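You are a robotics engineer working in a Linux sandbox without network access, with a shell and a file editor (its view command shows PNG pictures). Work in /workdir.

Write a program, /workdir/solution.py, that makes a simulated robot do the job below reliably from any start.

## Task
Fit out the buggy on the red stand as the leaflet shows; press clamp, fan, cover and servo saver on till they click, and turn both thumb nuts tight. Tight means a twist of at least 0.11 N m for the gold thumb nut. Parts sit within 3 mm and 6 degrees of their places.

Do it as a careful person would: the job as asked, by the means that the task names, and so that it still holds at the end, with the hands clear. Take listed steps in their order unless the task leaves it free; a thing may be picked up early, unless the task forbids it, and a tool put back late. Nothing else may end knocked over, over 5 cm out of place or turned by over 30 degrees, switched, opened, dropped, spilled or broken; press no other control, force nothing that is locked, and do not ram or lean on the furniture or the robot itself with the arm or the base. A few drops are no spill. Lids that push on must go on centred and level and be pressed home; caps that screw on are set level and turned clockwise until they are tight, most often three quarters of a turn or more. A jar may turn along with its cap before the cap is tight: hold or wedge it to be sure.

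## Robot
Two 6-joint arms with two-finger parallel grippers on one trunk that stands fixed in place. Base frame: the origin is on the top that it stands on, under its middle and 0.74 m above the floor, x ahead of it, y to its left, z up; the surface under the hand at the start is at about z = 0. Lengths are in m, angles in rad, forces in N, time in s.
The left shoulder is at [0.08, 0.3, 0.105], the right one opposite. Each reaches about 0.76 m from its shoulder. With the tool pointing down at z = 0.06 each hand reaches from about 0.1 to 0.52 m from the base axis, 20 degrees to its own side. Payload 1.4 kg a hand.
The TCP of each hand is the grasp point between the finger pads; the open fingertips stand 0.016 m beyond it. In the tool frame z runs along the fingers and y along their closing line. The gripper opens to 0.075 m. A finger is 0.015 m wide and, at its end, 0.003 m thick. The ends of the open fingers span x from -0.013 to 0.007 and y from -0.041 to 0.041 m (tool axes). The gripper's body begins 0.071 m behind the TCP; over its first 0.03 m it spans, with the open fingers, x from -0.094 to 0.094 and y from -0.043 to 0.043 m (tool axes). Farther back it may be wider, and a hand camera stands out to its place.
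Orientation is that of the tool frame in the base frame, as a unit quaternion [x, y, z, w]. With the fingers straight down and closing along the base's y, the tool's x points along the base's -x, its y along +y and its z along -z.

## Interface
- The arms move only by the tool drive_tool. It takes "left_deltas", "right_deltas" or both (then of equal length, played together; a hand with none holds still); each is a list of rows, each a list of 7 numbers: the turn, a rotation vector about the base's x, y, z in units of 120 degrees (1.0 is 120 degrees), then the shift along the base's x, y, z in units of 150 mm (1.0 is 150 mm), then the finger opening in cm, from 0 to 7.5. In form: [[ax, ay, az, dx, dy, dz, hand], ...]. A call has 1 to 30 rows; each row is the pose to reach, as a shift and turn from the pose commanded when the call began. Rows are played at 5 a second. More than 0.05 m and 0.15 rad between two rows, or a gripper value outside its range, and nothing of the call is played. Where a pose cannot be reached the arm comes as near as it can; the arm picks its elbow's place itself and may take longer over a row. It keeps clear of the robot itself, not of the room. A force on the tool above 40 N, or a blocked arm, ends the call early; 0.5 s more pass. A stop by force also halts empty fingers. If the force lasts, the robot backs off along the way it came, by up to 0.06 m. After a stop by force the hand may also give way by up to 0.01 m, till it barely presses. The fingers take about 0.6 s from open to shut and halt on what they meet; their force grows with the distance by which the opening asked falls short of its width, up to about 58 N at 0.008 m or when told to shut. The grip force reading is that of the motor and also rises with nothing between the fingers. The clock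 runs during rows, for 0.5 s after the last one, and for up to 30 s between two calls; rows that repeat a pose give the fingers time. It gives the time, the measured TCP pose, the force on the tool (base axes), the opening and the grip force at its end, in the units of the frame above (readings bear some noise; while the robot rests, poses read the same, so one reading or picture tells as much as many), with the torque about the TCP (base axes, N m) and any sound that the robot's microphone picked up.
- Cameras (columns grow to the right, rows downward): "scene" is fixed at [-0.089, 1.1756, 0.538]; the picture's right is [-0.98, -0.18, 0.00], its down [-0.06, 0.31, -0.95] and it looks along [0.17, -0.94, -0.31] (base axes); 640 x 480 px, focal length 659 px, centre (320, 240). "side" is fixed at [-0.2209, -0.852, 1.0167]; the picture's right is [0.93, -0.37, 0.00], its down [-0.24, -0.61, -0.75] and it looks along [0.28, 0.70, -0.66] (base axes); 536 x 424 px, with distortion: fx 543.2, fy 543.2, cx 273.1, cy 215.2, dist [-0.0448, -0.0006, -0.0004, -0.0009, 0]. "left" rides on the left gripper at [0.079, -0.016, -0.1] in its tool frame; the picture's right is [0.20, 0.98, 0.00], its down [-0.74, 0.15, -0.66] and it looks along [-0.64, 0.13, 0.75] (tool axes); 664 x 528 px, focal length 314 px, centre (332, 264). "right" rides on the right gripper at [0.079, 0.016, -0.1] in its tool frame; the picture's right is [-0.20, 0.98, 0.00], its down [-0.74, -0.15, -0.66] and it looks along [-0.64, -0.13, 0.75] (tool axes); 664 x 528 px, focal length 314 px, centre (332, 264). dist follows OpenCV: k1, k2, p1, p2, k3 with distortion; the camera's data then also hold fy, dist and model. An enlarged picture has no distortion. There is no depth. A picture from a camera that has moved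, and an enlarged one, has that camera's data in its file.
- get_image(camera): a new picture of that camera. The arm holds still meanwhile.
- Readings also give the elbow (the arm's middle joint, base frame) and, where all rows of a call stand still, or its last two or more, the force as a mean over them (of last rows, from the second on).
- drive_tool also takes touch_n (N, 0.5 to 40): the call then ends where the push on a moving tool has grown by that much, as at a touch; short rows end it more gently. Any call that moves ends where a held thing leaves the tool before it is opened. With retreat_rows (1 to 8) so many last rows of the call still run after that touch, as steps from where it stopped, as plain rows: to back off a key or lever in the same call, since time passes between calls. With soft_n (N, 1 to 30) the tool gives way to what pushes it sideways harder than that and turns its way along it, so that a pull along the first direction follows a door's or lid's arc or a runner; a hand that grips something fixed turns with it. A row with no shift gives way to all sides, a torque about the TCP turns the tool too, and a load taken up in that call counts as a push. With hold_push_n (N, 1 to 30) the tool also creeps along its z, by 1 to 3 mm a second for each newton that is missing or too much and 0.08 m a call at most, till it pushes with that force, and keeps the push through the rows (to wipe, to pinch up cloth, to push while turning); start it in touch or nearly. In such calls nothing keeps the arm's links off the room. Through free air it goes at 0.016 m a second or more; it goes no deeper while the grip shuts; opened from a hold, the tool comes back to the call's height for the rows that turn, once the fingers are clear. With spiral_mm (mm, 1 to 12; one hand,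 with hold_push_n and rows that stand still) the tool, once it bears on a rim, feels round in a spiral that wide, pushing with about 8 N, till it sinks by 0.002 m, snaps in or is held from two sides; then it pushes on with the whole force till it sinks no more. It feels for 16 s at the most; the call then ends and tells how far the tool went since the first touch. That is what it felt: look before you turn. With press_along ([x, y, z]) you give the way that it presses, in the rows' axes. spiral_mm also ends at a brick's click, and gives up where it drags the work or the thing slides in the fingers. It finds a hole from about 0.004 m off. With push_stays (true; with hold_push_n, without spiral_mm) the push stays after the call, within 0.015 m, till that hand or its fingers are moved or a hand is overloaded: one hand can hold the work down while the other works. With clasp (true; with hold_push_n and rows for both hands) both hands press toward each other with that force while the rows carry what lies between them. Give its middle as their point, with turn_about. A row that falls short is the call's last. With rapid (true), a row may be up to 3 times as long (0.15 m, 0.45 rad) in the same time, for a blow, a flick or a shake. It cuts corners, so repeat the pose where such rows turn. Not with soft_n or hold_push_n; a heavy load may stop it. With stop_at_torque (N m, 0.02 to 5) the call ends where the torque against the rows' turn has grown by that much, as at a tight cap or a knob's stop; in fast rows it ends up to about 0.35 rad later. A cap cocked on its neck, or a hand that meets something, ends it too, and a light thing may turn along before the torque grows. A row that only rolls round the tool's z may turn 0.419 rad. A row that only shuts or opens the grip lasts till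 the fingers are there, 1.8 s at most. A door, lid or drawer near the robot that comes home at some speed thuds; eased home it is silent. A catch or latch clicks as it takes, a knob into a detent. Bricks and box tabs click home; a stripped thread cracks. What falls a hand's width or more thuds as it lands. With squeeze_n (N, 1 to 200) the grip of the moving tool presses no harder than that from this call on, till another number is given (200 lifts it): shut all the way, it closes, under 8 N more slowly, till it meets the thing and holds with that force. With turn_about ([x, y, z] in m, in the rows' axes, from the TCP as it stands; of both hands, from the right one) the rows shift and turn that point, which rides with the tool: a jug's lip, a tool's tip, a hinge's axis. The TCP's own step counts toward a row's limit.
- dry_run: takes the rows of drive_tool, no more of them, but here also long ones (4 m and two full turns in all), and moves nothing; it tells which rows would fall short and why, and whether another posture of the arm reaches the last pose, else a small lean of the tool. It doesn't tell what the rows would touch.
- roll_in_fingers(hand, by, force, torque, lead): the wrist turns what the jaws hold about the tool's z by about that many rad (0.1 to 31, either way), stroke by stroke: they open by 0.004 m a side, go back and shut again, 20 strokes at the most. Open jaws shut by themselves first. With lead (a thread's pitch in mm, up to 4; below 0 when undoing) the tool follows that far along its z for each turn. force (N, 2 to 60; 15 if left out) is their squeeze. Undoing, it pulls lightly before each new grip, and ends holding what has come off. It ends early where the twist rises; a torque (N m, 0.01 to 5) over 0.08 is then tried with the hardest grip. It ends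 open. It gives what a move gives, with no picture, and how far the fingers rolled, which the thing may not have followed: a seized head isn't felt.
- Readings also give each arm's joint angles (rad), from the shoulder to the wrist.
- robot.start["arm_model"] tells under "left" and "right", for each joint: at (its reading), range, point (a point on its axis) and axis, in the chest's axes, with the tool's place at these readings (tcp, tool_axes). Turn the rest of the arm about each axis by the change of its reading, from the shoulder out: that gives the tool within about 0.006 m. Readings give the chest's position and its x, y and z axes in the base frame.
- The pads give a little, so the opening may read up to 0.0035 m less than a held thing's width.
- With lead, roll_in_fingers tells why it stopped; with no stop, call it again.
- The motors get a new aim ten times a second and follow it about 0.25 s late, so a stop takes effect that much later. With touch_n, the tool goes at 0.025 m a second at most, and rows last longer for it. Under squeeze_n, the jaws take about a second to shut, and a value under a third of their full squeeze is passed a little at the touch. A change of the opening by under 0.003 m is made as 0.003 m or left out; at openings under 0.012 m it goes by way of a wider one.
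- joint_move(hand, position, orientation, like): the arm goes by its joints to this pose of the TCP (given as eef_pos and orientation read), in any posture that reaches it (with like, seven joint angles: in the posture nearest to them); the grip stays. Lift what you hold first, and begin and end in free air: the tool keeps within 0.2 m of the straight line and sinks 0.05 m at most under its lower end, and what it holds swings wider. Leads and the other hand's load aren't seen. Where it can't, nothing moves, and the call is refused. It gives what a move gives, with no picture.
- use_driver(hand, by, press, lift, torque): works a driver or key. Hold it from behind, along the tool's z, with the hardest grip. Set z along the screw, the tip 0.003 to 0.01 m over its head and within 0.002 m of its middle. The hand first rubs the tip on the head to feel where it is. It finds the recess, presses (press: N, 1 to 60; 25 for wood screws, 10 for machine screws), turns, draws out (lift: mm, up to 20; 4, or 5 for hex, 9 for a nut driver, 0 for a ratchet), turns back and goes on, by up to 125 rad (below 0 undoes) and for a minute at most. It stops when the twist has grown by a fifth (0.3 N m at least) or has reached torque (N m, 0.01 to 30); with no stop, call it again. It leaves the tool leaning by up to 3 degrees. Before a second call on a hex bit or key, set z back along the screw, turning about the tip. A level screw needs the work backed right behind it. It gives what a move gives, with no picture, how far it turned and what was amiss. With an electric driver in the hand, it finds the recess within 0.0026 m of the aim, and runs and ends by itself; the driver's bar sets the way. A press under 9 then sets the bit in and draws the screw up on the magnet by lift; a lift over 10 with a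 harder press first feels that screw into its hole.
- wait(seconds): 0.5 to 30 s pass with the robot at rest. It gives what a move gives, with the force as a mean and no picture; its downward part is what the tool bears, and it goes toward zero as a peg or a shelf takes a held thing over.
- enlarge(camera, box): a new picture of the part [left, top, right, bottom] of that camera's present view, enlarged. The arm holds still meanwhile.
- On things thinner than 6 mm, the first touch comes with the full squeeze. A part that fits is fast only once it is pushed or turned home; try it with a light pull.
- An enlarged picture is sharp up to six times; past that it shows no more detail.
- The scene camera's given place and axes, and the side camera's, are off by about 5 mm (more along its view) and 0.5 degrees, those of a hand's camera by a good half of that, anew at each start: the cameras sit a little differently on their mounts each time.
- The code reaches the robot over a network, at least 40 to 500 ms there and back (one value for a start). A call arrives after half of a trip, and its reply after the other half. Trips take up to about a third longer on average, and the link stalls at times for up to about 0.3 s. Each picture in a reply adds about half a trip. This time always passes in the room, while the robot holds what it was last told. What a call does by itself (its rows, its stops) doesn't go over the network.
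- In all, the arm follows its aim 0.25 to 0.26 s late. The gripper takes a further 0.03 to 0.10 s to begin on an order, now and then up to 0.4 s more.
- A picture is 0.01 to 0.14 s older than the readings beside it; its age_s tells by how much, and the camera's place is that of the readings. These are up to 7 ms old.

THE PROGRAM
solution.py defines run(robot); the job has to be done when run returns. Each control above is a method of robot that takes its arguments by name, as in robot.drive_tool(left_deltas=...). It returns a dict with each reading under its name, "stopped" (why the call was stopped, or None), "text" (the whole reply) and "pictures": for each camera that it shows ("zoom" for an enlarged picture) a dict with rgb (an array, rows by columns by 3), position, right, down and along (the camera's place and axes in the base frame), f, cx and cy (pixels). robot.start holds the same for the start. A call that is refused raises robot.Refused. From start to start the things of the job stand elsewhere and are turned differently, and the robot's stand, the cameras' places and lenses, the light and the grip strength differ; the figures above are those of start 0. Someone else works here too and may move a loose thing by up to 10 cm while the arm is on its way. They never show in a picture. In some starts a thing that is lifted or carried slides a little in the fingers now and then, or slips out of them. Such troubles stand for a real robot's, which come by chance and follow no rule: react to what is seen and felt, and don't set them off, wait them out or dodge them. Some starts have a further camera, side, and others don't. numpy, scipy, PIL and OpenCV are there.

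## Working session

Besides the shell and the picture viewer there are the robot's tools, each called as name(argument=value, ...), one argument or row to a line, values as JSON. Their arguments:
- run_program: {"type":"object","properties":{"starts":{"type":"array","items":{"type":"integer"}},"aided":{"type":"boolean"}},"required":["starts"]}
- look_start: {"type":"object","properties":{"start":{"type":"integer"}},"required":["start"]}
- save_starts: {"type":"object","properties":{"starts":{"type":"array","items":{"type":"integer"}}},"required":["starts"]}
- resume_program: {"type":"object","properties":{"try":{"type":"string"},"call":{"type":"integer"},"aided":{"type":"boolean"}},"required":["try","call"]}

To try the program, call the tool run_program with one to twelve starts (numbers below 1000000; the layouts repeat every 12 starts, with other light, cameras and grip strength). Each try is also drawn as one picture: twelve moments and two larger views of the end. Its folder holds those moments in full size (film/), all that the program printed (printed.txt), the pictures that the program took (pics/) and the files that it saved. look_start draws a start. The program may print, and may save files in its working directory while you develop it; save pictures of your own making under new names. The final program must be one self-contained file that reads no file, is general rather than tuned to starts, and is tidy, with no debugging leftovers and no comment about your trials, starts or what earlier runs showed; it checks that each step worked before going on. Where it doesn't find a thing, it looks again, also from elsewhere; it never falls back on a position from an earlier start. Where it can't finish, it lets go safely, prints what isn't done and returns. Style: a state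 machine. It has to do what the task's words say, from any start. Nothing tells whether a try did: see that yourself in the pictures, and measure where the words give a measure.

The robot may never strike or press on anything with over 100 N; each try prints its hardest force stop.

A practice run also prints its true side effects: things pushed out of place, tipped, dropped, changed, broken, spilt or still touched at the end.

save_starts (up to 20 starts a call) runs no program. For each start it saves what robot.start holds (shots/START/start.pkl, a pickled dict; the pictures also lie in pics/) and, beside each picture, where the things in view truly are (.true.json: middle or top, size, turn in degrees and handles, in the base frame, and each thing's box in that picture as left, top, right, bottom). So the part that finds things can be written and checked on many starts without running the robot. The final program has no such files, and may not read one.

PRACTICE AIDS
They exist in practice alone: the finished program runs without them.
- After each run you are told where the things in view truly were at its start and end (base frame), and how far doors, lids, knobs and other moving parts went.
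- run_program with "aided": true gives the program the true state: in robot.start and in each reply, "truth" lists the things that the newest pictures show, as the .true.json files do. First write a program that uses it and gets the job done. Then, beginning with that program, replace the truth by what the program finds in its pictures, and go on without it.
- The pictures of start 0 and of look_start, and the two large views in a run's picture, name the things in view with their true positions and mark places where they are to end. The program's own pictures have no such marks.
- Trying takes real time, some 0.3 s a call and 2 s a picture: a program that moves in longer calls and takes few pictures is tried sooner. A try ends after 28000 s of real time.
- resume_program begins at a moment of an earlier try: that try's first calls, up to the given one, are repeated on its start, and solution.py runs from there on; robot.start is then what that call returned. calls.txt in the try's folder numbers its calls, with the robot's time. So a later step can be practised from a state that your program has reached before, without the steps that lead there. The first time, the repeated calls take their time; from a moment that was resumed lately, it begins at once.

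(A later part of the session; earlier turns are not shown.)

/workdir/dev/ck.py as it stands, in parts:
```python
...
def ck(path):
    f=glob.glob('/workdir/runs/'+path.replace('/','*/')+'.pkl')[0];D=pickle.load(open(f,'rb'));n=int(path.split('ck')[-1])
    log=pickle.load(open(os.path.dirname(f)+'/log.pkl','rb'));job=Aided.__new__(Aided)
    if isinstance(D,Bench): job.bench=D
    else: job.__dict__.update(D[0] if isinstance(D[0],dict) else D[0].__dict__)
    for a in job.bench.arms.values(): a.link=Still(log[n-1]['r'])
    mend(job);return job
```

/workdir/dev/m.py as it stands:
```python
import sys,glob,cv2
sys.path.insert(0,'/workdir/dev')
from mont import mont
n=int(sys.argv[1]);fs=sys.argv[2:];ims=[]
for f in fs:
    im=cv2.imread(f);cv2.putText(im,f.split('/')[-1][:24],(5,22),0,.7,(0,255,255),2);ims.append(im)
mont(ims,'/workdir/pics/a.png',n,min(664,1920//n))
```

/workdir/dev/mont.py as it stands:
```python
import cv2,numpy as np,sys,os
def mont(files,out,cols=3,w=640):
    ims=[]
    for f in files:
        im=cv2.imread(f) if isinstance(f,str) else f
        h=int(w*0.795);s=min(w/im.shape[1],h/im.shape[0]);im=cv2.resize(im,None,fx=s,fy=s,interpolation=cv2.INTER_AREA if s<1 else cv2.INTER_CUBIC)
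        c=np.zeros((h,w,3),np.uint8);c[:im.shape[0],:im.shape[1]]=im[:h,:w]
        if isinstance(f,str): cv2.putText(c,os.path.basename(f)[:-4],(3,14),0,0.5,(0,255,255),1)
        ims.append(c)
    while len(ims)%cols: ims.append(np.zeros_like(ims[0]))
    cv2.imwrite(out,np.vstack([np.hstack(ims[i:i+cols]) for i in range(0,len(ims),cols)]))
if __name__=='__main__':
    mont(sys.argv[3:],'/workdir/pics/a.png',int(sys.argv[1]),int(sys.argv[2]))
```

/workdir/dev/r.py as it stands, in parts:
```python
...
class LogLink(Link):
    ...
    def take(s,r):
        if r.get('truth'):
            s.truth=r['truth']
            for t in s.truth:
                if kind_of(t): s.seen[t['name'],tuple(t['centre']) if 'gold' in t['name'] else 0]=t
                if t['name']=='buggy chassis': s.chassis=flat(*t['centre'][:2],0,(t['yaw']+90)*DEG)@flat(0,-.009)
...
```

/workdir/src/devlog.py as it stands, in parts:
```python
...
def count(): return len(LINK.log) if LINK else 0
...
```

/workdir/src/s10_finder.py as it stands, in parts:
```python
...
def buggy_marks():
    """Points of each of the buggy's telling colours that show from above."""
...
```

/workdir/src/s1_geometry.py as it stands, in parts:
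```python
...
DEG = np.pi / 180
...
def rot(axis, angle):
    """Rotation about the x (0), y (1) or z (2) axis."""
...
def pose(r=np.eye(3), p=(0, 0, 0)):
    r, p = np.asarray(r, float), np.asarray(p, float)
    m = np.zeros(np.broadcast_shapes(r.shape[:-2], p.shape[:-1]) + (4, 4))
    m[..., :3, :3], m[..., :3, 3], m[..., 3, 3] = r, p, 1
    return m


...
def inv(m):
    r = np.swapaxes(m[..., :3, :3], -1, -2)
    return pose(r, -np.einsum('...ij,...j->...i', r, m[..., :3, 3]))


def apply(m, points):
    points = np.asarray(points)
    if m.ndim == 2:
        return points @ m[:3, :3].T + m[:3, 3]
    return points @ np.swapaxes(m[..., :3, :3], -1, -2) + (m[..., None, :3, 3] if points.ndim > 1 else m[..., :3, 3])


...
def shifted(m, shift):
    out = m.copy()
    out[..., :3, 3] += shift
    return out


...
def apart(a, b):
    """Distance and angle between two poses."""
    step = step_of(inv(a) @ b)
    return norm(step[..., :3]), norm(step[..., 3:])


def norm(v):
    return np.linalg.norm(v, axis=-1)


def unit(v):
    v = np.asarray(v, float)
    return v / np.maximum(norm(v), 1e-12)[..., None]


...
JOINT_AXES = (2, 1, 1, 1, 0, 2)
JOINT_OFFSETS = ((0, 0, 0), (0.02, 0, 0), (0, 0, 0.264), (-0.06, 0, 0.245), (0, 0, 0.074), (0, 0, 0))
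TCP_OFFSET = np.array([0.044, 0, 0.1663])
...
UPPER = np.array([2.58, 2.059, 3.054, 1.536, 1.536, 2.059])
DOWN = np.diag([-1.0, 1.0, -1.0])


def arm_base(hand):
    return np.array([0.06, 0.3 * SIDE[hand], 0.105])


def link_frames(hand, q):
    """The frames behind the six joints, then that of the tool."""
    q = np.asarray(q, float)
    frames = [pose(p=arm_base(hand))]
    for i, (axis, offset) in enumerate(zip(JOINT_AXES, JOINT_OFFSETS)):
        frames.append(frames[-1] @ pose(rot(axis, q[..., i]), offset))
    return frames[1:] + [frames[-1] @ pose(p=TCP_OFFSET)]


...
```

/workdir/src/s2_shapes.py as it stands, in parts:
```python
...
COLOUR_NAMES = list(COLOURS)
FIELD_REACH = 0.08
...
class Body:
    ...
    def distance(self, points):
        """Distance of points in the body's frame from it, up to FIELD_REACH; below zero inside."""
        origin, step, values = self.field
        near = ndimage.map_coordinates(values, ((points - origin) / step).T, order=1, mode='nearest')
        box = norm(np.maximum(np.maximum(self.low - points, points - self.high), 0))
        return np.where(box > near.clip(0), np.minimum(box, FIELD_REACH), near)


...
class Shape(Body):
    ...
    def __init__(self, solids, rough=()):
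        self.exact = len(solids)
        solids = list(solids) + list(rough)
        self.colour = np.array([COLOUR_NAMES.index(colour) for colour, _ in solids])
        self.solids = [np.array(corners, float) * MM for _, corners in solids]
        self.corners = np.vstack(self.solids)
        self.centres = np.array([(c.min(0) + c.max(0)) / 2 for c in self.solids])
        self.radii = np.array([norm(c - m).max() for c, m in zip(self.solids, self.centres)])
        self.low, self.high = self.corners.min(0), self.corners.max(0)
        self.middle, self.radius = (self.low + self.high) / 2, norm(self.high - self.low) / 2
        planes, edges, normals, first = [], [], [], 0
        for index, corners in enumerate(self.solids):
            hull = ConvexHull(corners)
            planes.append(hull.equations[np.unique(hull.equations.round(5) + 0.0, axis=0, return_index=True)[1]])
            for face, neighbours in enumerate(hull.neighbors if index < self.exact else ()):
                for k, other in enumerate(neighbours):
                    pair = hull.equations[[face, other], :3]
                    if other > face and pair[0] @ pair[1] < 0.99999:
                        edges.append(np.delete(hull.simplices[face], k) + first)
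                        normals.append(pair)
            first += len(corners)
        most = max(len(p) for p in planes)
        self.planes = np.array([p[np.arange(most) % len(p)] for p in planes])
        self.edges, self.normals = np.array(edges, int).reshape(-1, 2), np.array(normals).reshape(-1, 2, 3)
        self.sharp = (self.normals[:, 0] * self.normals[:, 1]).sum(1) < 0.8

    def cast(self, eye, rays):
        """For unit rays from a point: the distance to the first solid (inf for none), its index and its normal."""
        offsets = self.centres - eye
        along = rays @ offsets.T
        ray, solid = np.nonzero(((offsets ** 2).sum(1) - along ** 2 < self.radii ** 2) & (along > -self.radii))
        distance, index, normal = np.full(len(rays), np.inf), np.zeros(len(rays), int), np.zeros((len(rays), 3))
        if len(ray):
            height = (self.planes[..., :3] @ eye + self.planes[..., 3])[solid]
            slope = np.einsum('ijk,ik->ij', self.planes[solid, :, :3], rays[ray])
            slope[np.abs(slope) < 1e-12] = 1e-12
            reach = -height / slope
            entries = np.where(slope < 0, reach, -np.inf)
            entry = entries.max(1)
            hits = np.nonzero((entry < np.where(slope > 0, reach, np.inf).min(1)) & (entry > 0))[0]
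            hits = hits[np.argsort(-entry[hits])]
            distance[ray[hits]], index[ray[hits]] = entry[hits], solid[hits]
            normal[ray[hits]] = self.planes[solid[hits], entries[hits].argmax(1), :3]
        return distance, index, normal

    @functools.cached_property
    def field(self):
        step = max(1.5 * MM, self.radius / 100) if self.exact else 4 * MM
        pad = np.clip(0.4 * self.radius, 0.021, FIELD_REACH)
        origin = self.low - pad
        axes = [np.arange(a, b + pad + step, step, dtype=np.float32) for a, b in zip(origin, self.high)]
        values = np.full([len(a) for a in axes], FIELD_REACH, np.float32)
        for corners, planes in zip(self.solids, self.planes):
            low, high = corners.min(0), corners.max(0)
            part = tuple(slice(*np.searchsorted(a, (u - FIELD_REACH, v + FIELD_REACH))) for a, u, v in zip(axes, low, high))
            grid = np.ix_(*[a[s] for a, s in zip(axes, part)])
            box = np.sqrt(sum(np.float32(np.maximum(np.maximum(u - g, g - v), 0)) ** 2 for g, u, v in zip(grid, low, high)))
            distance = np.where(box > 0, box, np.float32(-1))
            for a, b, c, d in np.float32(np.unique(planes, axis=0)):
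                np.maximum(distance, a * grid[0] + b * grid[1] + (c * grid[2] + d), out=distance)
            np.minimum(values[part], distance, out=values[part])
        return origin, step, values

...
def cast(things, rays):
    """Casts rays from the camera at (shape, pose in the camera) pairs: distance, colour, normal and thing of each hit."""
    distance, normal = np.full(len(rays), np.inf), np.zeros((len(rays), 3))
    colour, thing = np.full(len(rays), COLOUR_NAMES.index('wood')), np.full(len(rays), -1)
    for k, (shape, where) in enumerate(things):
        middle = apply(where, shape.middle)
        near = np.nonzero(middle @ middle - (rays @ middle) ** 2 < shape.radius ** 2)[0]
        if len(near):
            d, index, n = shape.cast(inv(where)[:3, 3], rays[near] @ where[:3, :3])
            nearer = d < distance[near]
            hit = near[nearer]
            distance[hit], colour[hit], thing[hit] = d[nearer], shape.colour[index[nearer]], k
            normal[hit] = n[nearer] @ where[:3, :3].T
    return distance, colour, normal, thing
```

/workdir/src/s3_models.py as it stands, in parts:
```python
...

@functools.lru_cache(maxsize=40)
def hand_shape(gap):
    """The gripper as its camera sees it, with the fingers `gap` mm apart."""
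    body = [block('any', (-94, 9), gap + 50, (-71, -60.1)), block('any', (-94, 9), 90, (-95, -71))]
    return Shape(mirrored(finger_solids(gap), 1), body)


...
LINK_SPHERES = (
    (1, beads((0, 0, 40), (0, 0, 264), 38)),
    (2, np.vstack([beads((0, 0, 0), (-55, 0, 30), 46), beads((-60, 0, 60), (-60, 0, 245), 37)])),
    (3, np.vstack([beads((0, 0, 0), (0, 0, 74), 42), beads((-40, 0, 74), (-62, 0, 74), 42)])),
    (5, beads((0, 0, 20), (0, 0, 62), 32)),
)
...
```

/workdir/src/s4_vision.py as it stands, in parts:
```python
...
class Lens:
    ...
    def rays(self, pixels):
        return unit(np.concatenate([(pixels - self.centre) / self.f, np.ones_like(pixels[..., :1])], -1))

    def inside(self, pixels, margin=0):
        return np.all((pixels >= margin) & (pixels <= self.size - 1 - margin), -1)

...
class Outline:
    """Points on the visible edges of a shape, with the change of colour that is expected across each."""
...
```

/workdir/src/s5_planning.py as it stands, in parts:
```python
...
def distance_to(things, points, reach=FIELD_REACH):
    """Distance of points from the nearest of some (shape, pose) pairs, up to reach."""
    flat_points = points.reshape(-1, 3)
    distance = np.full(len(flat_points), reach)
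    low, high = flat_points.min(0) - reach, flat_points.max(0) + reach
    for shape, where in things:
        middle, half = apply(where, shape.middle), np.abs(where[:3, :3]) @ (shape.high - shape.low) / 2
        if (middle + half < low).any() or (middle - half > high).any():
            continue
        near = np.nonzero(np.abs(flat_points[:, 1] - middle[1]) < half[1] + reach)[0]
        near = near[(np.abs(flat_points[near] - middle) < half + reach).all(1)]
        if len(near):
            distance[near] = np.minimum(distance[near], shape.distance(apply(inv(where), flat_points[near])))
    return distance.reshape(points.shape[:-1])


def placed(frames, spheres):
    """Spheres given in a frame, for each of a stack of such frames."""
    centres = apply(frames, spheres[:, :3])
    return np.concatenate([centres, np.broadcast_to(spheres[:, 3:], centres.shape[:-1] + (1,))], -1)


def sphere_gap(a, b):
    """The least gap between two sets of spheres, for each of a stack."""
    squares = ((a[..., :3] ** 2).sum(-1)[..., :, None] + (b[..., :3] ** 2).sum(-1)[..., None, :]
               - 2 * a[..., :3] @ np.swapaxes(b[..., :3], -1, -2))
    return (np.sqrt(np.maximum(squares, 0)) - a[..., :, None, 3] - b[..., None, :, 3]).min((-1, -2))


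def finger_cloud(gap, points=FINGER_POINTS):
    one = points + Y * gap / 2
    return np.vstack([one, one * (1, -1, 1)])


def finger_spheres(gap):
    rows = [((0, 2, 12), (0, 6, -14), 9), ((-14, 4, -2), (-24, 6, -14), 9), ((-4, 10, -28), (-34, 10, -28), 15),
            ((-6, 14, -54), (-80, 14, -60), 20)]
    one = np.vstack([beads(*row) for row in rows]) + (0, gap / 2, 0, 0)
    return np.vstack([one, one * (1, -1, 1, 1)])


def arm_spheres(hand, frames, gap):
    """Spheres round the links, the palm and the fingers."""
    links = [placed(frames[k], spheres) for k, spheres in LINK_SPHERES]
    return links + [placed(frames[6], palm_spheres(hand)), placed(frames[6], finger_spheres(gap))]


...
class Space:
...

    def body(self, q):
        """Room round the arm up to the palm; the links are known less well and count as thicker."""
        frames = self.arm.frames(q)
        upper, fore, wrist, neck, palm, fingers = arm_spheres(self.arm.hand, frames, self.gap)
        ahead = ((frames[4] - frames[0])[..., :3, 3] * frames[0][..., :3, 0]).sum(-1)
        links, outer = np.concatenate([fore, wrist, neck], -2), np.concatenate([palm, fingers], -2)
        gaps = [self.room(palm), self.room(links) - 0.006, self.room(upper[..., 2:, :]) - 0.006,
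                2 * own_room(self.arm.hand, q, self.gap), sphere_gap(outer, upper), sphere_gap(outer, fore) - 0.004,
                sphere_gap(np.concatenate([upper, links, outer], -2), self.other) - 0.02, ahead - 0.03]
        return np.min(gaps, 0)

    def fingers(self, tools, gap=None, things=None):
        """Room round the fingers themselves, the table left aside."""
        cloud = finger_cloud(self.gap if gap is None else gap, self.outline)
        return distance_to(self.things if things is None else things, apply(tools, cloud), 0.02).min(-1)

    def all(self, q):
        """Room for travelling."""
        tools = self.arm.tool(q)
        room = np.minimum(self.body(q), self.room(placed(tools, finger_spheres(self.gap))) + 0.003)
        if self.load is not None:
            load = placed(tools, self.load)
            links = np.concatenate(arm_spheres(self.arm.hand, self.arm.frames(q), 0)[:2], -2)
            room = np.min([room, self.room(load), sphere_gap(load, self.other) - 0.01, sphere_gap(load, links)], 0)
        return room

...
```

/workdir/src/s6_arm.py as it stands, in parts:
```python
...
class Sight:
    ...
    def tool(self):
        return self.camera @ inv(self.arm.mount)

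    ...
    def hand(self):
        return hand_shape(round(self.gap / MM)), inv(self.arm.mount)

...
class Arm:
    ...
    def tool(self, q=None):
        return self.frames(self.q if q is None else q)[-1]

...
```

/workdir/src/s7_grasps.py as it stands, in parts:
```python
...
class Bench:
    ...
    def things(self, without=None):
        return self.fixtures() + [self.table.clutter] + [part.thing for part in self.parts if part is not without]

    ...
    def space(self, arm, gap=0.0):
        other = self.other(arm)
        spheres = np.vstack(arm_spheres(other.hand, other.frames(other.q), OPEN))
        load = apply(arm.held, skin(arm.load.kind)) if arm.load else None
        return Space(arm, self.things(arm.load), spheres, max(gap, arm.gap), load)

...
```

```bash
cd /workdir && cp -r src bak/src_ctx7a && cat dev/ck.py && python - <<'E'
import re
def sub(f,a,b):
    s=open(f).read();assert s.count(a)==1,(f,a[:50],s.count(a));open(f,'w').write(s.replace(a,b))
f='src/s1_geometry.py'
sub(f,"""    m = np.zeros(np.broadcast_shapes(r.shape[:-2], p.shape[:-1]) + (4, 4))
""","""    m = np.zeros(np.broadcast(r[..., 0, 0], p[..., 0]).shape + (4, 4))
""")
sub(f,"    return np.linalg.norm(v, axis=-1)\n","    return np.sqrt(np.einsum('...i,...i', v, v))\n")
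sub(f,"""DOWN = np.diag([-1.0, 1.0, -1.0])
""","""DOWN = np.diag([-1.0, 1.0, -1.0])
JOINTS_AT = {angle: pose([rot(axis, angle * DEG) for axis in JOINT_AXES], JOINT_OFFSETS) for angle in (0, 90, 180)}
""")
sub(f,"""    q = np.asarray(q, float)
    frames = [pose(p=arm_base(hand))]
    for i, (axis, offset) in enumerate(zip(JOINT_AXES, JOINT_OFFSETS)):
        frames.append(frames[-1] @ pose(rot(axis, q[..., i]), offset))
    return frames[1:] + [frames[-1] @ pose(p=TCP_OFFSET)]
""","""    q, fixed = np.asarray(q, float)[..., None, None], (JOINTS_AT[0] + JOINTS_AT[180]) / 2
    joints = fixed + np.cos(q) * (JOINTS_AT[0] - fixed) + np.sin(q) * (JOINTS_AT[90] - fixed)
    frames = [shifted(joints[..., 0, :, :], arm_base(hand))]
    for k in range(1, 6):
        frames.append(frames[-1] @ joints[..., k, :, :])
    return frames + [frames[-1] @ pose(p=TCP_OFFSET)]
""")
f='src/s2_shapes.py'
sub(f,"""        \"\"\"Distance of points in the body's frame from it, up to FIELD_REACH; below zero inside.\"\"\"
        origin, step, values = self.field
        near = ndimage.map_coordinates(values, ((points - origin) / step).T, order=1, mode='nearest')
        box = norm(np.maximum(np.maximum(self.low - points, points - self.high), 0))
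        return np.where(box > near.clip(0), np.minimum(box, FIELD_REACH), near)
""","""        \"\"\"Distance from it of points (columns) in its own frame, up to FIELD_REACH; below zero inside.\"\"\"
        origin, step, values = self.field
        near = ndimage.map_coordinates(values, (points - origin[:, None]) / step, order=1, mode='nearest')
        outside = np.maximum(np.maximum(self.low[:, None] - points, points - self.high[:, None]), 0)
        box = np.sqrt((outside * outside).sum(0))
        return np.where(box > np.maximum(near, 0), np.minimum(box, FIELD_REACH), near)
""")
sub(f,"""        planes, edges, normals, first = [], [], [], 0
""","""        self.planes, edges, normals, first = [], [], [], 0
""")
sub(f,"            planes.append(hull.eq","            self.planes.append(hull.eq")
sub(f,"""        most = max(len(p) for p in planes)
        self.planes = np.array([p[np.arange(most) % len(p)] for p in planes])
""","")
s=open(f).read()
a=s.index("    def cast(self, eye, rays):");b=s.index("    @functools.cached_property")
s=s[:a]+'''    def cast(self, eye, rays):
        """For unit rays (columns) from a point: the inverse distance to the first solid (0 for none), its index and normal."""
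        offsets = self.centres - eye
        touched = np.float32(offsets) @ rays > np.sqrt(np.maximum(norm(offsets) ** 2 - self.radii ** 2, 0), dtype=np.float32)[:, None]
        touched[norm(offsets) < self.radii] = True
        nearness, index, normal = np.zeros(rays.shape[1]), np.zeros(rays.shape[1], int), np.zeros((rays.shape[1], 3))
        for k in np.nonzero(touched.any(1))[0]:
            planes, ray = self.planes[k], np.nonzero(touched[k])[0]
            heights = planes[:, :3] @ eye + planes[:, 3] + 1e-9
            front = heights > 0
            crossings = np.float32(planes[:, :3] / -heights[:, None]) @ rays.take(ray, 1)
            if front.any():
                entries = crossings[front]
                entry = entries.min(0)
                hits = np.nonzero(entry > np.maximum(crossings[~front].max(0, initial=0), nearness[ray]))[0]
                ray = ray[hits]
                nearness[ray], index[ray], normal[ray] = entry[hits], k, planes[front, :3][entries[:, hits].argmin(0)]
        return nearness, index, normal

'''+s[b:]
s=s.replace("np.float32(np.unique(planes, axis=0))","np.float32(planes)")
a=s.index("    distance, normal = np.full(len(rays), np.inf), np.zeros((len(rays), 3))\n    colour, thing")
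s=s[:a]+'''    nearness, normal = np.full(len(rays), 1e-6), np.zeros((len(rays), 3))
    colour, thing = np.full(len(rays), COLOUR_NAMES.index('wood')), np.full(len(rays), -1)
    for k, (shape, where) in enumerate(things):
        middle = apply(where, shape.middle)
        near = np.nonzero(middle @ middle - (rays @ middle) ** 2 < shape.radius ** 2)[0]
        if len(near):
            found, index, normals = shape.cast(inv(where)[:3, 3], np.float32(where[:3, :3].T @ rays[near].T))
            nearer = found > nearness[near]
            hit = near[nearer]
            nearness[hit], colour[hit], thing[hit] = found[nearer], shape.colour[index[nearer]], k
            normal[hit] = normals[nearer] @ where[:3, :3].T
    return 1 / nearness, colour, normal, thing
'''
open(f,'w').write(s)
f='src/s5_planning.py'
s=open(f).read()
a=s.index("    flat_points = points.reshape(-1, 3)");b=s.index("def placed(")
s=s[:a]+'''    columns = np.ascontiguousarray(points.reshape(-1, 3).T)
    distance = np.full(columns.shape[1], reach)
    places, lows, highs = map(np.array, zip(*[(where, shape.low, shape.high) for shape, where in things]))
    middles = np.einsum('kij,kj->ki', places[:, :3, :3], lows + highs) / 2 + places[:, :3, 3]
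    halves = np.einsum('kij,kj->ki', np.abs(places[:, :3, :3]), highs - lows) / 2 + reach
    for k in np.nonzero(((middles + halves > columns.min(1)) & (middles - halves < columns.max(1))).all(1))[0]:
        near = np.nonzero((np.abs(columns - middles[k, :, None]) < halves[k, :, None]).all(0))[0]
        if len(near):
            local = places[k, :3, :3].T @ (columns.take(near, 1) - places[k, :3, 3:])
            distance[near] = np.minimum(distance[near], things[k][0].distance(local))
    return distance.reshape(points.shape[:-1])


'''+s[b:]
a=s.index("def sphere_gap");b=s.index("def finger_cloud")
s=s[:a]+'''def sphere_gap(a, b):
    """The least gap between many spheres and some others, for each of a stack; gaps over 0.1 are not told apart."""
    a = np.float32(np.swapaxes(a, -1, -2), order='C')
    if b.ndim == 2:
        stack = (*range(a.ndim - 2), -1)
        outside = np.maximum(a[..., :3, :].min(stack) - b[:, :3], b[:, :3] - a[..., :3, :].max(stack))
        b = b[norm(np.maximum(outside, 0)) < 0.2]
    b = np.float32(b)
    squares = -2 * b[..., :3] @ a[..., :3, :] + (a[..., :3, :] ** 2).sum(-2, keepdims=True) + norm(b[..., :3])[..., None] ** 2
    return ((np.sqrt(np.abs(squares)) - b[..., 3:]).min(-2, initial=1) - a[..., 3, :]).min(-1)


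'''+s[b:]
s=s.replace("np.float32(np.swapaxes(a, -1, -2), order='C')","np.ascontiguousarray(np.swapaxes(a, -1, -2), np.float32)")
s=s.replace("def finger_spheres(gap):\n    rows","@functools.lru_cache(maxsize=40)\ndef finger_spheres(gap):\n    rows")
s=s.replace('''    def body(self, q):
        """Room round the arm up to the palm; the links are known less well and count as thicker."""
        frames = self.arm.frames(q)
''','''    def body(self, q, frames=None):
        """Room round the arm up to the palm; the links are known less well and count as thicker."""
        frames = frames or self.arm.frames(q)
''')
s=s.replace('''        tools = self.arm.tool(q)
        room = np.minimum(self.body(q), self.room(placed(tools, finger_spheres(self.gap))) + 0.003)
        if self.load is not None:
            load = placed(tools, self.load)
            links = np.concatenate(arm_spheres(self.arm.hand, self.arm.frames(q), 0)[:2], -2)
''','''        frames = self.arm.frames(q)
        room = np.minimum(self.body(q, frames), self.room(placed(frames[6], finger_spheres(self.gap))) + 0.003)
        if self.load is not None:
            load = placed(frames[6], self.load)
            links = np.concatenate([placed(frames[k], spheres) for k, spheres in LINK_SPHERES[:2]], -2)
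''')
open(f,'w').write(s)
E
grep -n "\.cast(\|[^.]cast(\|\.distance(\|\.planes\|sphere_gap(" src/*.py | grep -v "^src/s2\|def "
```

```text
"""offline loading of a checkpoint: ck('025/ck376') -> job-like object with a still link"""
from r import *
class Still:
    def __init__(s,state): s.state=state;s.clicks=0
def ck(path):
    f=glob.glob('/workdir/runs/'+path.replace('/','*/')+'.pkl')[0];D=pickle.load(open(f,'rb'));n=int(path.split('ck')[-1])
    log=pickle.load(open(os.path.dirname(f)+'/log.pkl','rb'));job=Aided.__new__(Aided)
    if isinstance(D,Bench): job.bench=D
    else: job.__dict__.update(D[0] if isinstance(D[0],dict) else D[0].__dict__)
    for a in job.bench.arms.values(): a.link=Still(log[n-1]['r'])
    mend(job);return job
src/s10_finder.py:98:    shown = (normals[:, 2] > 0.7) & (BUGGY.cast(eye, unit(points - eye))[0] > norm(points - eye) - 0.001)
src/s10_finder.py:167:        self.cells = cells[(norm(cells) < KIT_RANGE) & (BUGGY.distance(cells) > 0.005)]
src/s1_geometry.py:34:    m = np.zeros(np.broadcast(r[..., 0, 0], p[..., 0]).shape + (4, 4))
src/s4_vision.py:235:        hits = cast([(shape, where), *others], rays)
src/s5_planning.py:18:            distance[near] = np.minimum(distance[near], things[k][0].distance(local))
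src/s5_planning.py:66:                      sphere_gap(spheres[..., wrist.shape[-2]:, :], upper) - 0.005)
src/s5_planning.py:88:                2 * own_room(self.arm.hand, q, self.gap), sphere_gap(outer, upper), sphere_gap(outer, fore) - 0.004,
src/s5_planning.py:89:                sphere_gap(np.concatenate([upper, links, outer], -2), self.other) - 0.02, ahead - 0.03]
src/s5_planning.py:104:            room = np.min([room, self.room(load), sphere_gap(load, self.other) - 0.01, sphere_gap(load, links)], 0)
```

```bash
cd /workdir && cat src/s10_finder.py
```

```text
from s9_handling import *  # DEV
from devtruth import judge  # DEV

# ----------------------------------------------------------------------------------------------------------------------
# The table: how high unknown things may stand on it
# ----------------------------------------------------------------------------------------------------------------------
CELL = 0.008


class Table:
    def __init__(self, base):
        """Till the table is seen, all ahead of the arms' feet counts as piled up, and more so towards the back."""
        grid = np.stack(np.meshgrid(np.arange(-0.16, 0.8, CELL), np.arange(-0.85, 0.9, CELL), 0, indexing='ij'), -1)[:, :, 0]
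        ahead = grid[..., 0]
        self.base, self.corner, self.cells = base, grid[0, 0], apply(base, grid)
        self.heights = np.where(ahead > 0.14, np.clip(0.12 + 2.2 * (ahead - 0.47), 0.12, 0.5), 0)
        self.bare, self.beyond = np.zeros((2,) + ahead.shape, bool)
        reach = np.min([norm((grid - arm_base(hand))[..., :2]) for hand in HANDS], 0)
        self.within_reach = self.cells[(ahead > -0.05) & (reach < 0.62)]

    def clutter(self):
        solid = np.where(self.heights < 0.025, ndimage.grey_opening(self.heights, (3, 3)), self.heights)
        return Relief(self.corner, CELL, solid), self.base

    def lower(self, cells, heights):
        self.heights[cells] = np.minimum(self.heights[cells], heights)
        vars(self).pop('clutter', None)

    def carve(self, record):
        """Nothing stands where the line of sight to bare wood passes."""
        wood = cv2.erode(np.uint8(record.colours & colour_bit('wood') > 0), np.ones((5, 5)))
        _, labels, sizes, _ = cv2.connectedComponentsWithStats(wood)
        wood = (sizes[labels, cv2.CC_STAT_AREA] > 1200) & (labels > 0)
        seen, up = np.float32(apply(inv(record.camera), self.cells)), np.float32(record.camera[2, :3])
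        self.bare |= record.pick(wood, record.project(seen), False)
        cells, levels = self.heights > 0, np.arange(0, record.camera[2, 3], CELL, dtype=np.float32)
        free = record.pick(wood, record.project(seen[cells, None] + levels[:, None] * up), False)
        self.lower(cells, np.where(free, levels, np.inf).min(1))

    def trim(self):
        """Nothing stands beyond the table's edges."""
        ends = [np.nonzero(self.bare.sum(axis) > 5)[0][[0, -1]] for axis in (1, 0)]
        self.beyond[:] = True
        self.beyond[tuple(slice(first + 2, last - 1) for first, last in ends)] = False
        self.lower(self.beyond, 0)

    def lean_back(self):
        """The wall that seems to stand behind the buggy is the leaflet's easel, which leans back by 30 degrees."""
        deep = ndimage.binary_opening(self.heights > 0.1, np.ones((10, 1)))
        fronts, columns = deep.argmax(0), np.arange(deep.shape[1])
        middle = (np.abs(self.cells[fronts, columns, 1]) < 0.13) & deep.any(0)
        if middle.sum() > 20:
            line = np.polyval(stats.siegelslopes(fronts[middle], columns[middle]), columns)
            runs = ndimage.label(ndimage.binary_closing(deep.any(0) & (fronts > line - 2.5), np.ones(8)))[0]
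            depth = (np.arange(len(deep))[:, None] - line) * CELL
            easel = (runs == np.median(runs[middle])) & (runs > 0) & (depth > -2 * CELL)
            self.lower(easel, np.clip(0.02 + 1.8 * depth[easel], 0.015, 0.3))

    def is_off(self, points):
        """Whether points lie beyond the table's edges."""
        index = (apply(inv(self.base), points) - self.corner)[..., :2] / CELL
        return ndimage.map_coordinates(np.uint8(self.beyond), np.moveaxis(index, -1, 0), order=0, mode='nearest') > 0

    def backdrop(self, record):
        """Marks what shows beyond the table's edges, where no wood can be seen round a part."""
        pixels = np.stack(np.meshgrid(*[np.arange(0, size, 4) + 1.5 for size in record.size]), -1)
        rays = record.rays(pixels) @ record.camera[:3, :3].T
        off = self.is_off(record.camera[:3, 3] + rays * record.camera[2, 3] / np.maximum(-rays[..., 2:], 0.01))
        off = cv2.resize(np.uint8(off), record.size.tolist(), interpolation=cv2.INTER_NEAREST)
        record.colours = record.colours | off * (record.colours > 0) * np.int32(colour_bit('backdrop'))

    def account_for(self, shape, where, margin):
        """A known thing is no clutter."""
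        local = apply(inv(where), self.cells + Z * apply(where, shape.middle)[2])
        cells = norm(np.maximum(np.maximum(shape.low - local, local - shape.high), 0)) < margin
        self.bare |= cells
        self.lower(cells, 0)

    def openness(self, points):
        """How far the bare table reaches round some points."""
        index = (apply(inv(self.base), points) - self.corner)[:, :2].T / CELL
        return ndimage.map_coordinates(ndimage.distance_transform_edt(ndimage.binary_closing(self.bare)), index, order=1) * CELL


# ----------------------------------------------------------------------------------------------------------------------
# Finding the buggy and the parts
# ----------------------------------------------------------------------------------------------------------------------
SMALL_LENS = Lens(LENS[2] / 3, LENS[:2] / 3, np.int32(LENS[:2] / 1.5))
KIT_RANGE, PROOF = 0.46, 0.38


@functools.cache
def buggy_marks():
    """Points of each of the buggy's telling colours that show from above."""
    points, normals, colours = BUGGY.surface(10 * MM)
    eye, random = 10 * Z, np.random.default_rng(0)
    shown = (normals[:, 2] > 0.7) & (BUGGY.cast(eye, unit(points - eye))[0] > norm(points - eye) - 0.001)
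    return {name: np.float32(random.choice(points[shown & (colours == COLOUR_NAMES.index(name))], 30))
            for name in ('blue', 'stand', 'black', 'plate')}


def buggy_guess(record, cells, random):
    """The pose on the table at which a picture shows all the buggy's colours best, after its score."""
    gaps = {name: cv2.distanceTransform(np.uint8(record.colours & colour_bit(name) == 0), cv2.DIST_L2, 3).clip(0, 999)
            for name in buggy_marks()}
    places = np.c_[random.choice(cells, 40000)[:, :2], random.uniform(0, 2 * np.pi, 40000)]
    for leeway in (0.05, 0.035, 0.02, 0.012, 0.012):
        local, scores = np.float32(inv(record.camera) @ flat(places[:, 0], places[:, 1], 0, places[:, 2])), 1
        for name, marks in buggy_marks().items():
            nearness = np.where(record.colours > 0, np.exp(-(gaps[name] / (leeway * record.f)) ** 2), 0.3)
            scores = scores * record.pick(nearness, record.project(apply(local, marks)), 0.3).mean(1)
        best = places[np.argsort(-scores)[:150]]
        places = (best[:, None] + random.normal(size=(150, 40, 3)) * leeway * np.array([0.25, 0.25, 2.5])).reshape(-1, 3)
    return scores.max(), flat(*best[0, :2], 0, best[0, 2])


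def find_buggy(bench):
    """Looks down on one stretch of the table after another; gives an arm that has seen the buggy, and the buggy's pose."""
    for (ahead, aside), arm in itertools.product(((0.3, 0.15), (0.3, 0.35), (0.3, 0), (0.42, 0.2), (0.2, 0.5)), bench.arms.values()):
        target = np.array([ahead, aside * SIDE[arm.hand], 0])
        patch = bench.table.within_reach[norm(bench.table.within_reach - target) < 0.2][::7]
        _, able, q = best_view(bench, [arm], patch, np.ones(len(patch)), [0.34, 0.38], [60, 70, 80], 0.05)
        if able:
            bench.travel(arm, q, OPEN)
            sight = arm.look()
            record = Record(sight.views[0], sight.camera, bench.screens(sight.camera, sight.views[0], arm, sight.q))
            score, where = buggy_guess(record, bench.table.within_reach, bench.random)
            note('buggy guess', arm.hand, score, where[:2, 3] * 1000, yaw_of(where) / DEG)  # DEV
            if score > 0.14:
                return arm, where
    raise Trouble('the buggy is not to be seen')


def under_buggy(points):
    return (np.abs(points[..., :2]) < BUGGY.high[:2] + 0.02).all(-1)


@functools.cache
def patterns(kind):
    return [Pattern(kind.shape, rest, kind.turns) for rest in kind.rests[:2]]


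def clearness(camera, lens, screened, points):
    """How well points show in a picture, from 0 to 1."""
    seen = apply(inv(camera), points)
    steepness = (camera[2, 3] - points[:, 2]) / norm(seen)
    return (1 - lens.pick(screened, lens.project(seen), 1)) * np.clip(2.4 - 4 * norm(seen), 0, 1) * (0.6 + 0.4 * steepness)


def best_view(bench, arms, points, worth, distances, elevations, margin=0.03):
    """The arm and the posture from which the most of some points show, and the worth of those that do."""
    targets, choices = bench.random.choice(points, 200, p=worth / worth.sum()), [(0, 0, None, None)]
    for arm in arms:
        for q in free_views(bench, arm, targets, distances, elevations, margin, 60):
            camera = arm.tool(q) @ arm.mount
            gain = worth @ clearness(camera, SMALL_LENS, bench.screens(camera, SMALL_LENS, arm, q), points)
            choices.append((gain / (4 + joint_span(q - arm.q)), gain, arm, q))
    return max(choices, key=lambda choice: choice[0])[1:]


class Finder:
    """Looks over the table for the parts that are not accounted for."""

    def __init__(self, bench):
        self.bench, cells = bench, bench.table.within_reach
        self.cells = cells[(norm(cells) < KIT_RANGE) & (BUGGY.distance(cells) > 0.005)]
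        self.forget()

    def forget(self, near=None):
        """Begins anew, as things have moved; they are looked for first near a given point."""
        self.records, self.inspected, self.looks = [], [], np.zeros(len(self.cells))
        self.interest = np.ones(len(self.cells)) if near is None else 0.3 + 8 * np.exp(-(norm(self.cells - near * (1, 1, 0)) / 0.12) ** 2)

    def missing(self):
        return [kind for kind in KIT if sum(part.kind is kind for part in self.bench.parts) < len(kind.seats)]

    def record(self, sight, view):
        screened = self.bench.screens(sight.camera, view, sight.arm, sight.q)
        record = Record(view, sight.camera, cv2.dilate(screened, np.ones((5, 5))))
        self.bench.table.backdrop(record)
        return record

    def trim(self):
        self.bench.table.trim()
        self.bench.table.lean_back()
        on_table = ~self.bench.table.is_off(self.cells)
        self.cells, self.looks, self.interest = self.cells[on_table], self.looks[on_table], self.interest[on_table]
        for record in self.records:
            self.bench.table.backdrop(record)

    def keep(self, sight):
        record = self.record(sight, sight.views[0])
        self.records.append(record)
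        self.looks += clearness(record.camera, record, np.uint8(record.colours == 0), self.cells + Z * 0.006)
        self.bench.table.carve(record)

    def visit(self, arm, q, detail=None):
        self.bench.travel(arm, q, OPEN)
        sight = arm.look([None] if detail is None else [None, zoom_on(arm, detail)])
        fit_buggy(self.bench, sight)
        self.keep(sight)
        return sight

    def explore(self, least, enough=1.8):
        """Takes the view that shows the most of what has been seen the least; tells whether there was one worth taking."""
        worth = self.interest * np.maximum(1 - self.looks / enough, 0) ** 2
        worth *= np.where(under_buggy(self.cells), 5, 1)
        if not worth.any():
            return False
        gain, arm, q = best_view(self.bench, self.bench.arms.values(), self.cells[worth > 0] + Z * 0.006, worth[worth > 0],
                                 [0.2, 0.26, 0.33, 0.42], [15, 22, 30, 45, 60, 75, 88])
        note('explore', gain, worth.sum())  # DEV
        if gain > least:
            self.visit(arm, q)
        return gain > least

    def has_room(self, kind, where):
        """Whether a part could lie there, for all that is known."""
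        things = self.bench.fixtures() + [part.thing for part in self.bench.parts]
        return distance_to(things, apply(where, skin(kind)[::3])).min() > -0.004

    def guesses(self):
        """Where the missing parts seem to lie, the clearest first: score, kind and pose."""
        found = [(score, kind, where) for kind in self.missing() for pattern in patterns(kind)
                 for score, where in pattern.best(pattern.likely(self.cells, self.records), self.records, 5)]
        return sorted(found, key=lambda guess: -guess[0])

    def follow_up(self, least, tries, proof):
        """Has a close look at each guess that is clear enough, unless that spot has had its tries."""
        before = list(self.inspected)
        for score, kind, where in self.guesses():
            middle = apply(where, kind.shape.middle)
            had, fresh = [sum(norm(middle - spot) < 0.015 for spot in spots) for spots in (before, self.inspected[len(before):])]
            if score > least and kind in self.missing() and had < tries and not fresh and self.has_room(kind, where):
                self.inspected.append(middle)
                note('guess', kind.name, score, middle[:2] * 1000)  # DEV
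                self.inspect(kind, where, proof)

    def inspect(self, kind, where, proof=PROOF):
        """Looks closely at a spot where a part may lie, and adds what lies there to the bench if that is clear enough.

        Less than the full proof will do only under the buggy, where a part never shows as a whole.
        """
        points = apply(where, skin(kind))[::5]
        distances = np.array([0.15, 0.19, 0.24]) + kind.shape.radius / 2
        _, arm, q = best_view(self.bench, self.bench.arms.values(), points, np.ones(len(points)), distances, [15, 25, 35, 50, 65])
        if arm:
            score, part = self.identify(self.visit(arm, q, corners_round(kind, where, 0.025)), Part(kind, where))
            note('identified', score, part and part.kind.name)  # DEV
            if part and score > (proof if under_buggy(part.middle) else PROOF):
                self.bench.parts.append(part)
                self.bench.table.account_for(*part.thing, 0.012 + 0.5 * part.kind.shape.high[2])

    def identify(self, sight, guess):
        """The missing part that a close view shows best near a guess, after its score."""
        records = [self.record(sight, sight.views[-1])]
        near = self.cells[norm(self.cells - guess.middle * (1, 1, 0)) < 0.012 + guess.kind.shape.radius / 6]
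        found = sorted([(score, kind, where) for kind in self.missing() for pattern in patterns(kind)
                        for score, where in pattern.best(near, records, 1) if self.has_room(kind, where)], key=lambda f: -f[0])
        found = [f for f in found[:6] if f[0] > max(0.2, 0.7 * found[0][0])]
        pattern = max(patterns(guess.kind), key=lambda pattern: pattern.rest[2, :3] @ guess.where[2, :3])
        place = np.r_[guess.middle[:2], yaw_of(guess.where @ inv(pattern.rest))]
        best = 0, None
        for score, kind, where in found + [(pattern.scores(place[None], records)[0], guess.kind, guess.where)]:
            part = Part(kind, where)
            if np.sqrt(score) > best[0]:
                fit = fit_part(self.bench, sight, part, [0.004, 0.004, 0.001, 0.006, 0.006, 0.15], 0.015)
                part.where = resting(kind, sight.camera @ fit.where)
                judge(part, score, fit)  # DEV
                best = max(best, (np.sqrt(score) * fit.score * min(1, fit.points / 60), part), key=lambda choice: choice[0])
        return best
```

```bash
cd /workdir && cat > dev/ed.py <<'E'
def sub(f,a,b):
    f='/workdir/src/'+f if '/' not in f else f
    s=open(f).read();assert s.count(a)==1,(f,a[:60],s.count(a));open(f,'w').write(s.replace(a,b))
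def cut(f,a,b,new):
    """replaces from a up to (not including) b; b=None: to the end"""
    f='/workdir/src/'+f if '/' not in f else f
    s=open(f).read();assert s.count(a)==1,(f,a[:60],s.count(a));i=s.index(a);j=len(s) if b is None else s.index(b,i+1);open(f,'w').write(s[:i]+new+s[j:])
E
python - <<'E'
import sys;sys.path.insert(0,'dev')
from ed import *
sub('s10_finder.py',"(BUGGY.cast(eye, unit(points - eye))[0] > norm(points - eye) - 0.001)","(BUGGY.cast(eye, unit(points - eye).T)[0] * (norm(points - eye) - 0.001) < 1)")
sub('s10_finder.py',"BUGGY.distance(cells)","BUGGY.distance(cells.T)")
E
cat > /tmp/reg.py <<'E'
import sys,time,pickle
src=sys.argv[1]
txt=open('/workdir/dev/r.py').read()
import types
sys.path[:0]=[src]
import s1_geometry,s2_shapes,s3_models,s4_vision,s5_planning,s6_arm,s7_grasps,s8_sighting,s9_handling,s10_finder,s11_job
sys.path.insert(0,'/workdir/dev')
from ck import *
print(s5_planning.__file__)
job=ck('037_start46/ck709');b=job.bench;arm=job.hand.arm
rng=np.random.default_rng(0);q=arm.q+rng.normal(size=(3000,6))*.3
sp=b.space(arm);sp.all(q[:5]);out={}
t=time.time();out['all']=np.concatenate([sp.all(q[i:i+10]) for i in range(0,3000,10)]);print('all10',time.time()-t)
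t=time.time();sp.all(q);print('all',time.time()-t)
t=time.time();out['fing']=np.concatenate([sp.fingers(job.holds[1].tool@pose(p=rng.normal(size=(20,3))*.01)) for i in range(100)]);print('fing',time.time()-t)
cam=job.holds[1].tool@arm.mount;cam[2,3]+=.05
v=Lens(314,(332,264),(664,528))
oth=[(s,inv(cam)@w) for s,w in [p.thing for p in b.parts]]+[(hand_shape(40),inv(arm.mount))]
t=time.time()
for i in range(10): o=Outline(v,BUGGY,inv(cam),oth)
print('outline',time.time()-t,len(o.points))
t=time.time()
for i in range(10): o2=Outline(Lens(900,(332,-200),(664,528)),SERVO.shape,inv(cam)@SERVO.seats[0],[(BUGGY,inv(cam))])
print('outline',time.time()-t,len(o2.points))
print(sum(len(v) for v in buggy_marks().values()),buggy_marks()['blue'].sum())
pickle.dump(out,open(f'/tmp/reg{len(src)}.pkl','wb'))
E
python /tmp/reg.py /workdir/bak/src_ctx7a; python /tmp/reg.py /workdir/src; python - <<'E'
import pickle,numpy as np
a,b=[pickle.load(open(f'/tmp/reg{n}.pkl','rb')) for n in (22,12)]
for k in a: print(k,np.abs(np.minimum(a[k],.08)-np.minimum(b[k],.08)).max())
E
```

```text
/workdir/src/s5_planning.py
all10 2.018253803253174
all 3.262314796447754
fing 1.0421457290649414
outline 0.2301332950592041 348
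outline 0.02196955680847168 0
120 1.1739016bash:  8806 Killed                     python /tmp/reg.py /workdir/bak/src_ctx7a
Traceback (most recent call last):
  File "<stdin>", line 2, in <module>
FileNotFoundError: [Errno 2] No such file or directory: '/tmp/reg22.pkl'
```

```bash
cd /workdir && sed -i "s/t=time.time();sp.all(q);/t=time.time();[sp.all(q[i:i+100]) for i in range(0,3000,100)];/; s/Lens(900,(332,-200),(664,528)),SERVO.shape,inv(cam)@SERVO.seats\[0\]/Lens(900,(332,500),(664,528)),PACK.shape,inv(cam)@PACK.seats[0]/" /tmp/reg.py && python /tmp/reg.py /workdir/bak/src_ctx7a; python /tmp/reg.py /workdir/src; python - <<'E'
import pickle,numpy as np
a,b=[pickle.load(open(f'/tmp/reg{n}.pkl','rb')) for n in (22,12)]
for k in a: print(k,np.abs(np.minimum(a[k],.08)-np.minimum(b[k],.08)).max())
E
```

```text
/workdir/bak/src_ctx7a/s5_planning.py
all10 10.214486837387085
all 8.830599308013916
fing 2.0612776279449463
outline 1.2741310596466064 348
outline 0.6745216846466064 706
120 1.1739016
/workdir/src/s5_planning.py
all10 3.9053165912628174
all 2.394134044647217
fing 0.9721987247467041
outline 0.1812276840209961 348
outline 0.057134389877319336 706
120 1.1739016
all 3.6072957871474687e-06
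fing 3.469446951953614e-18
```

```bash
cd /workdir; python dev/m.py 3 runs/037_start46/fit0662l.jpg runs/037_start47/fit0650l.jpg runs/037_start47/fit0650p.jpg runs/037_start47/fit0790l.jpg runs/037_start47/fit0793l.jpg runs/037_start47/fit0819p.jpg
```

```text
(no output)
```

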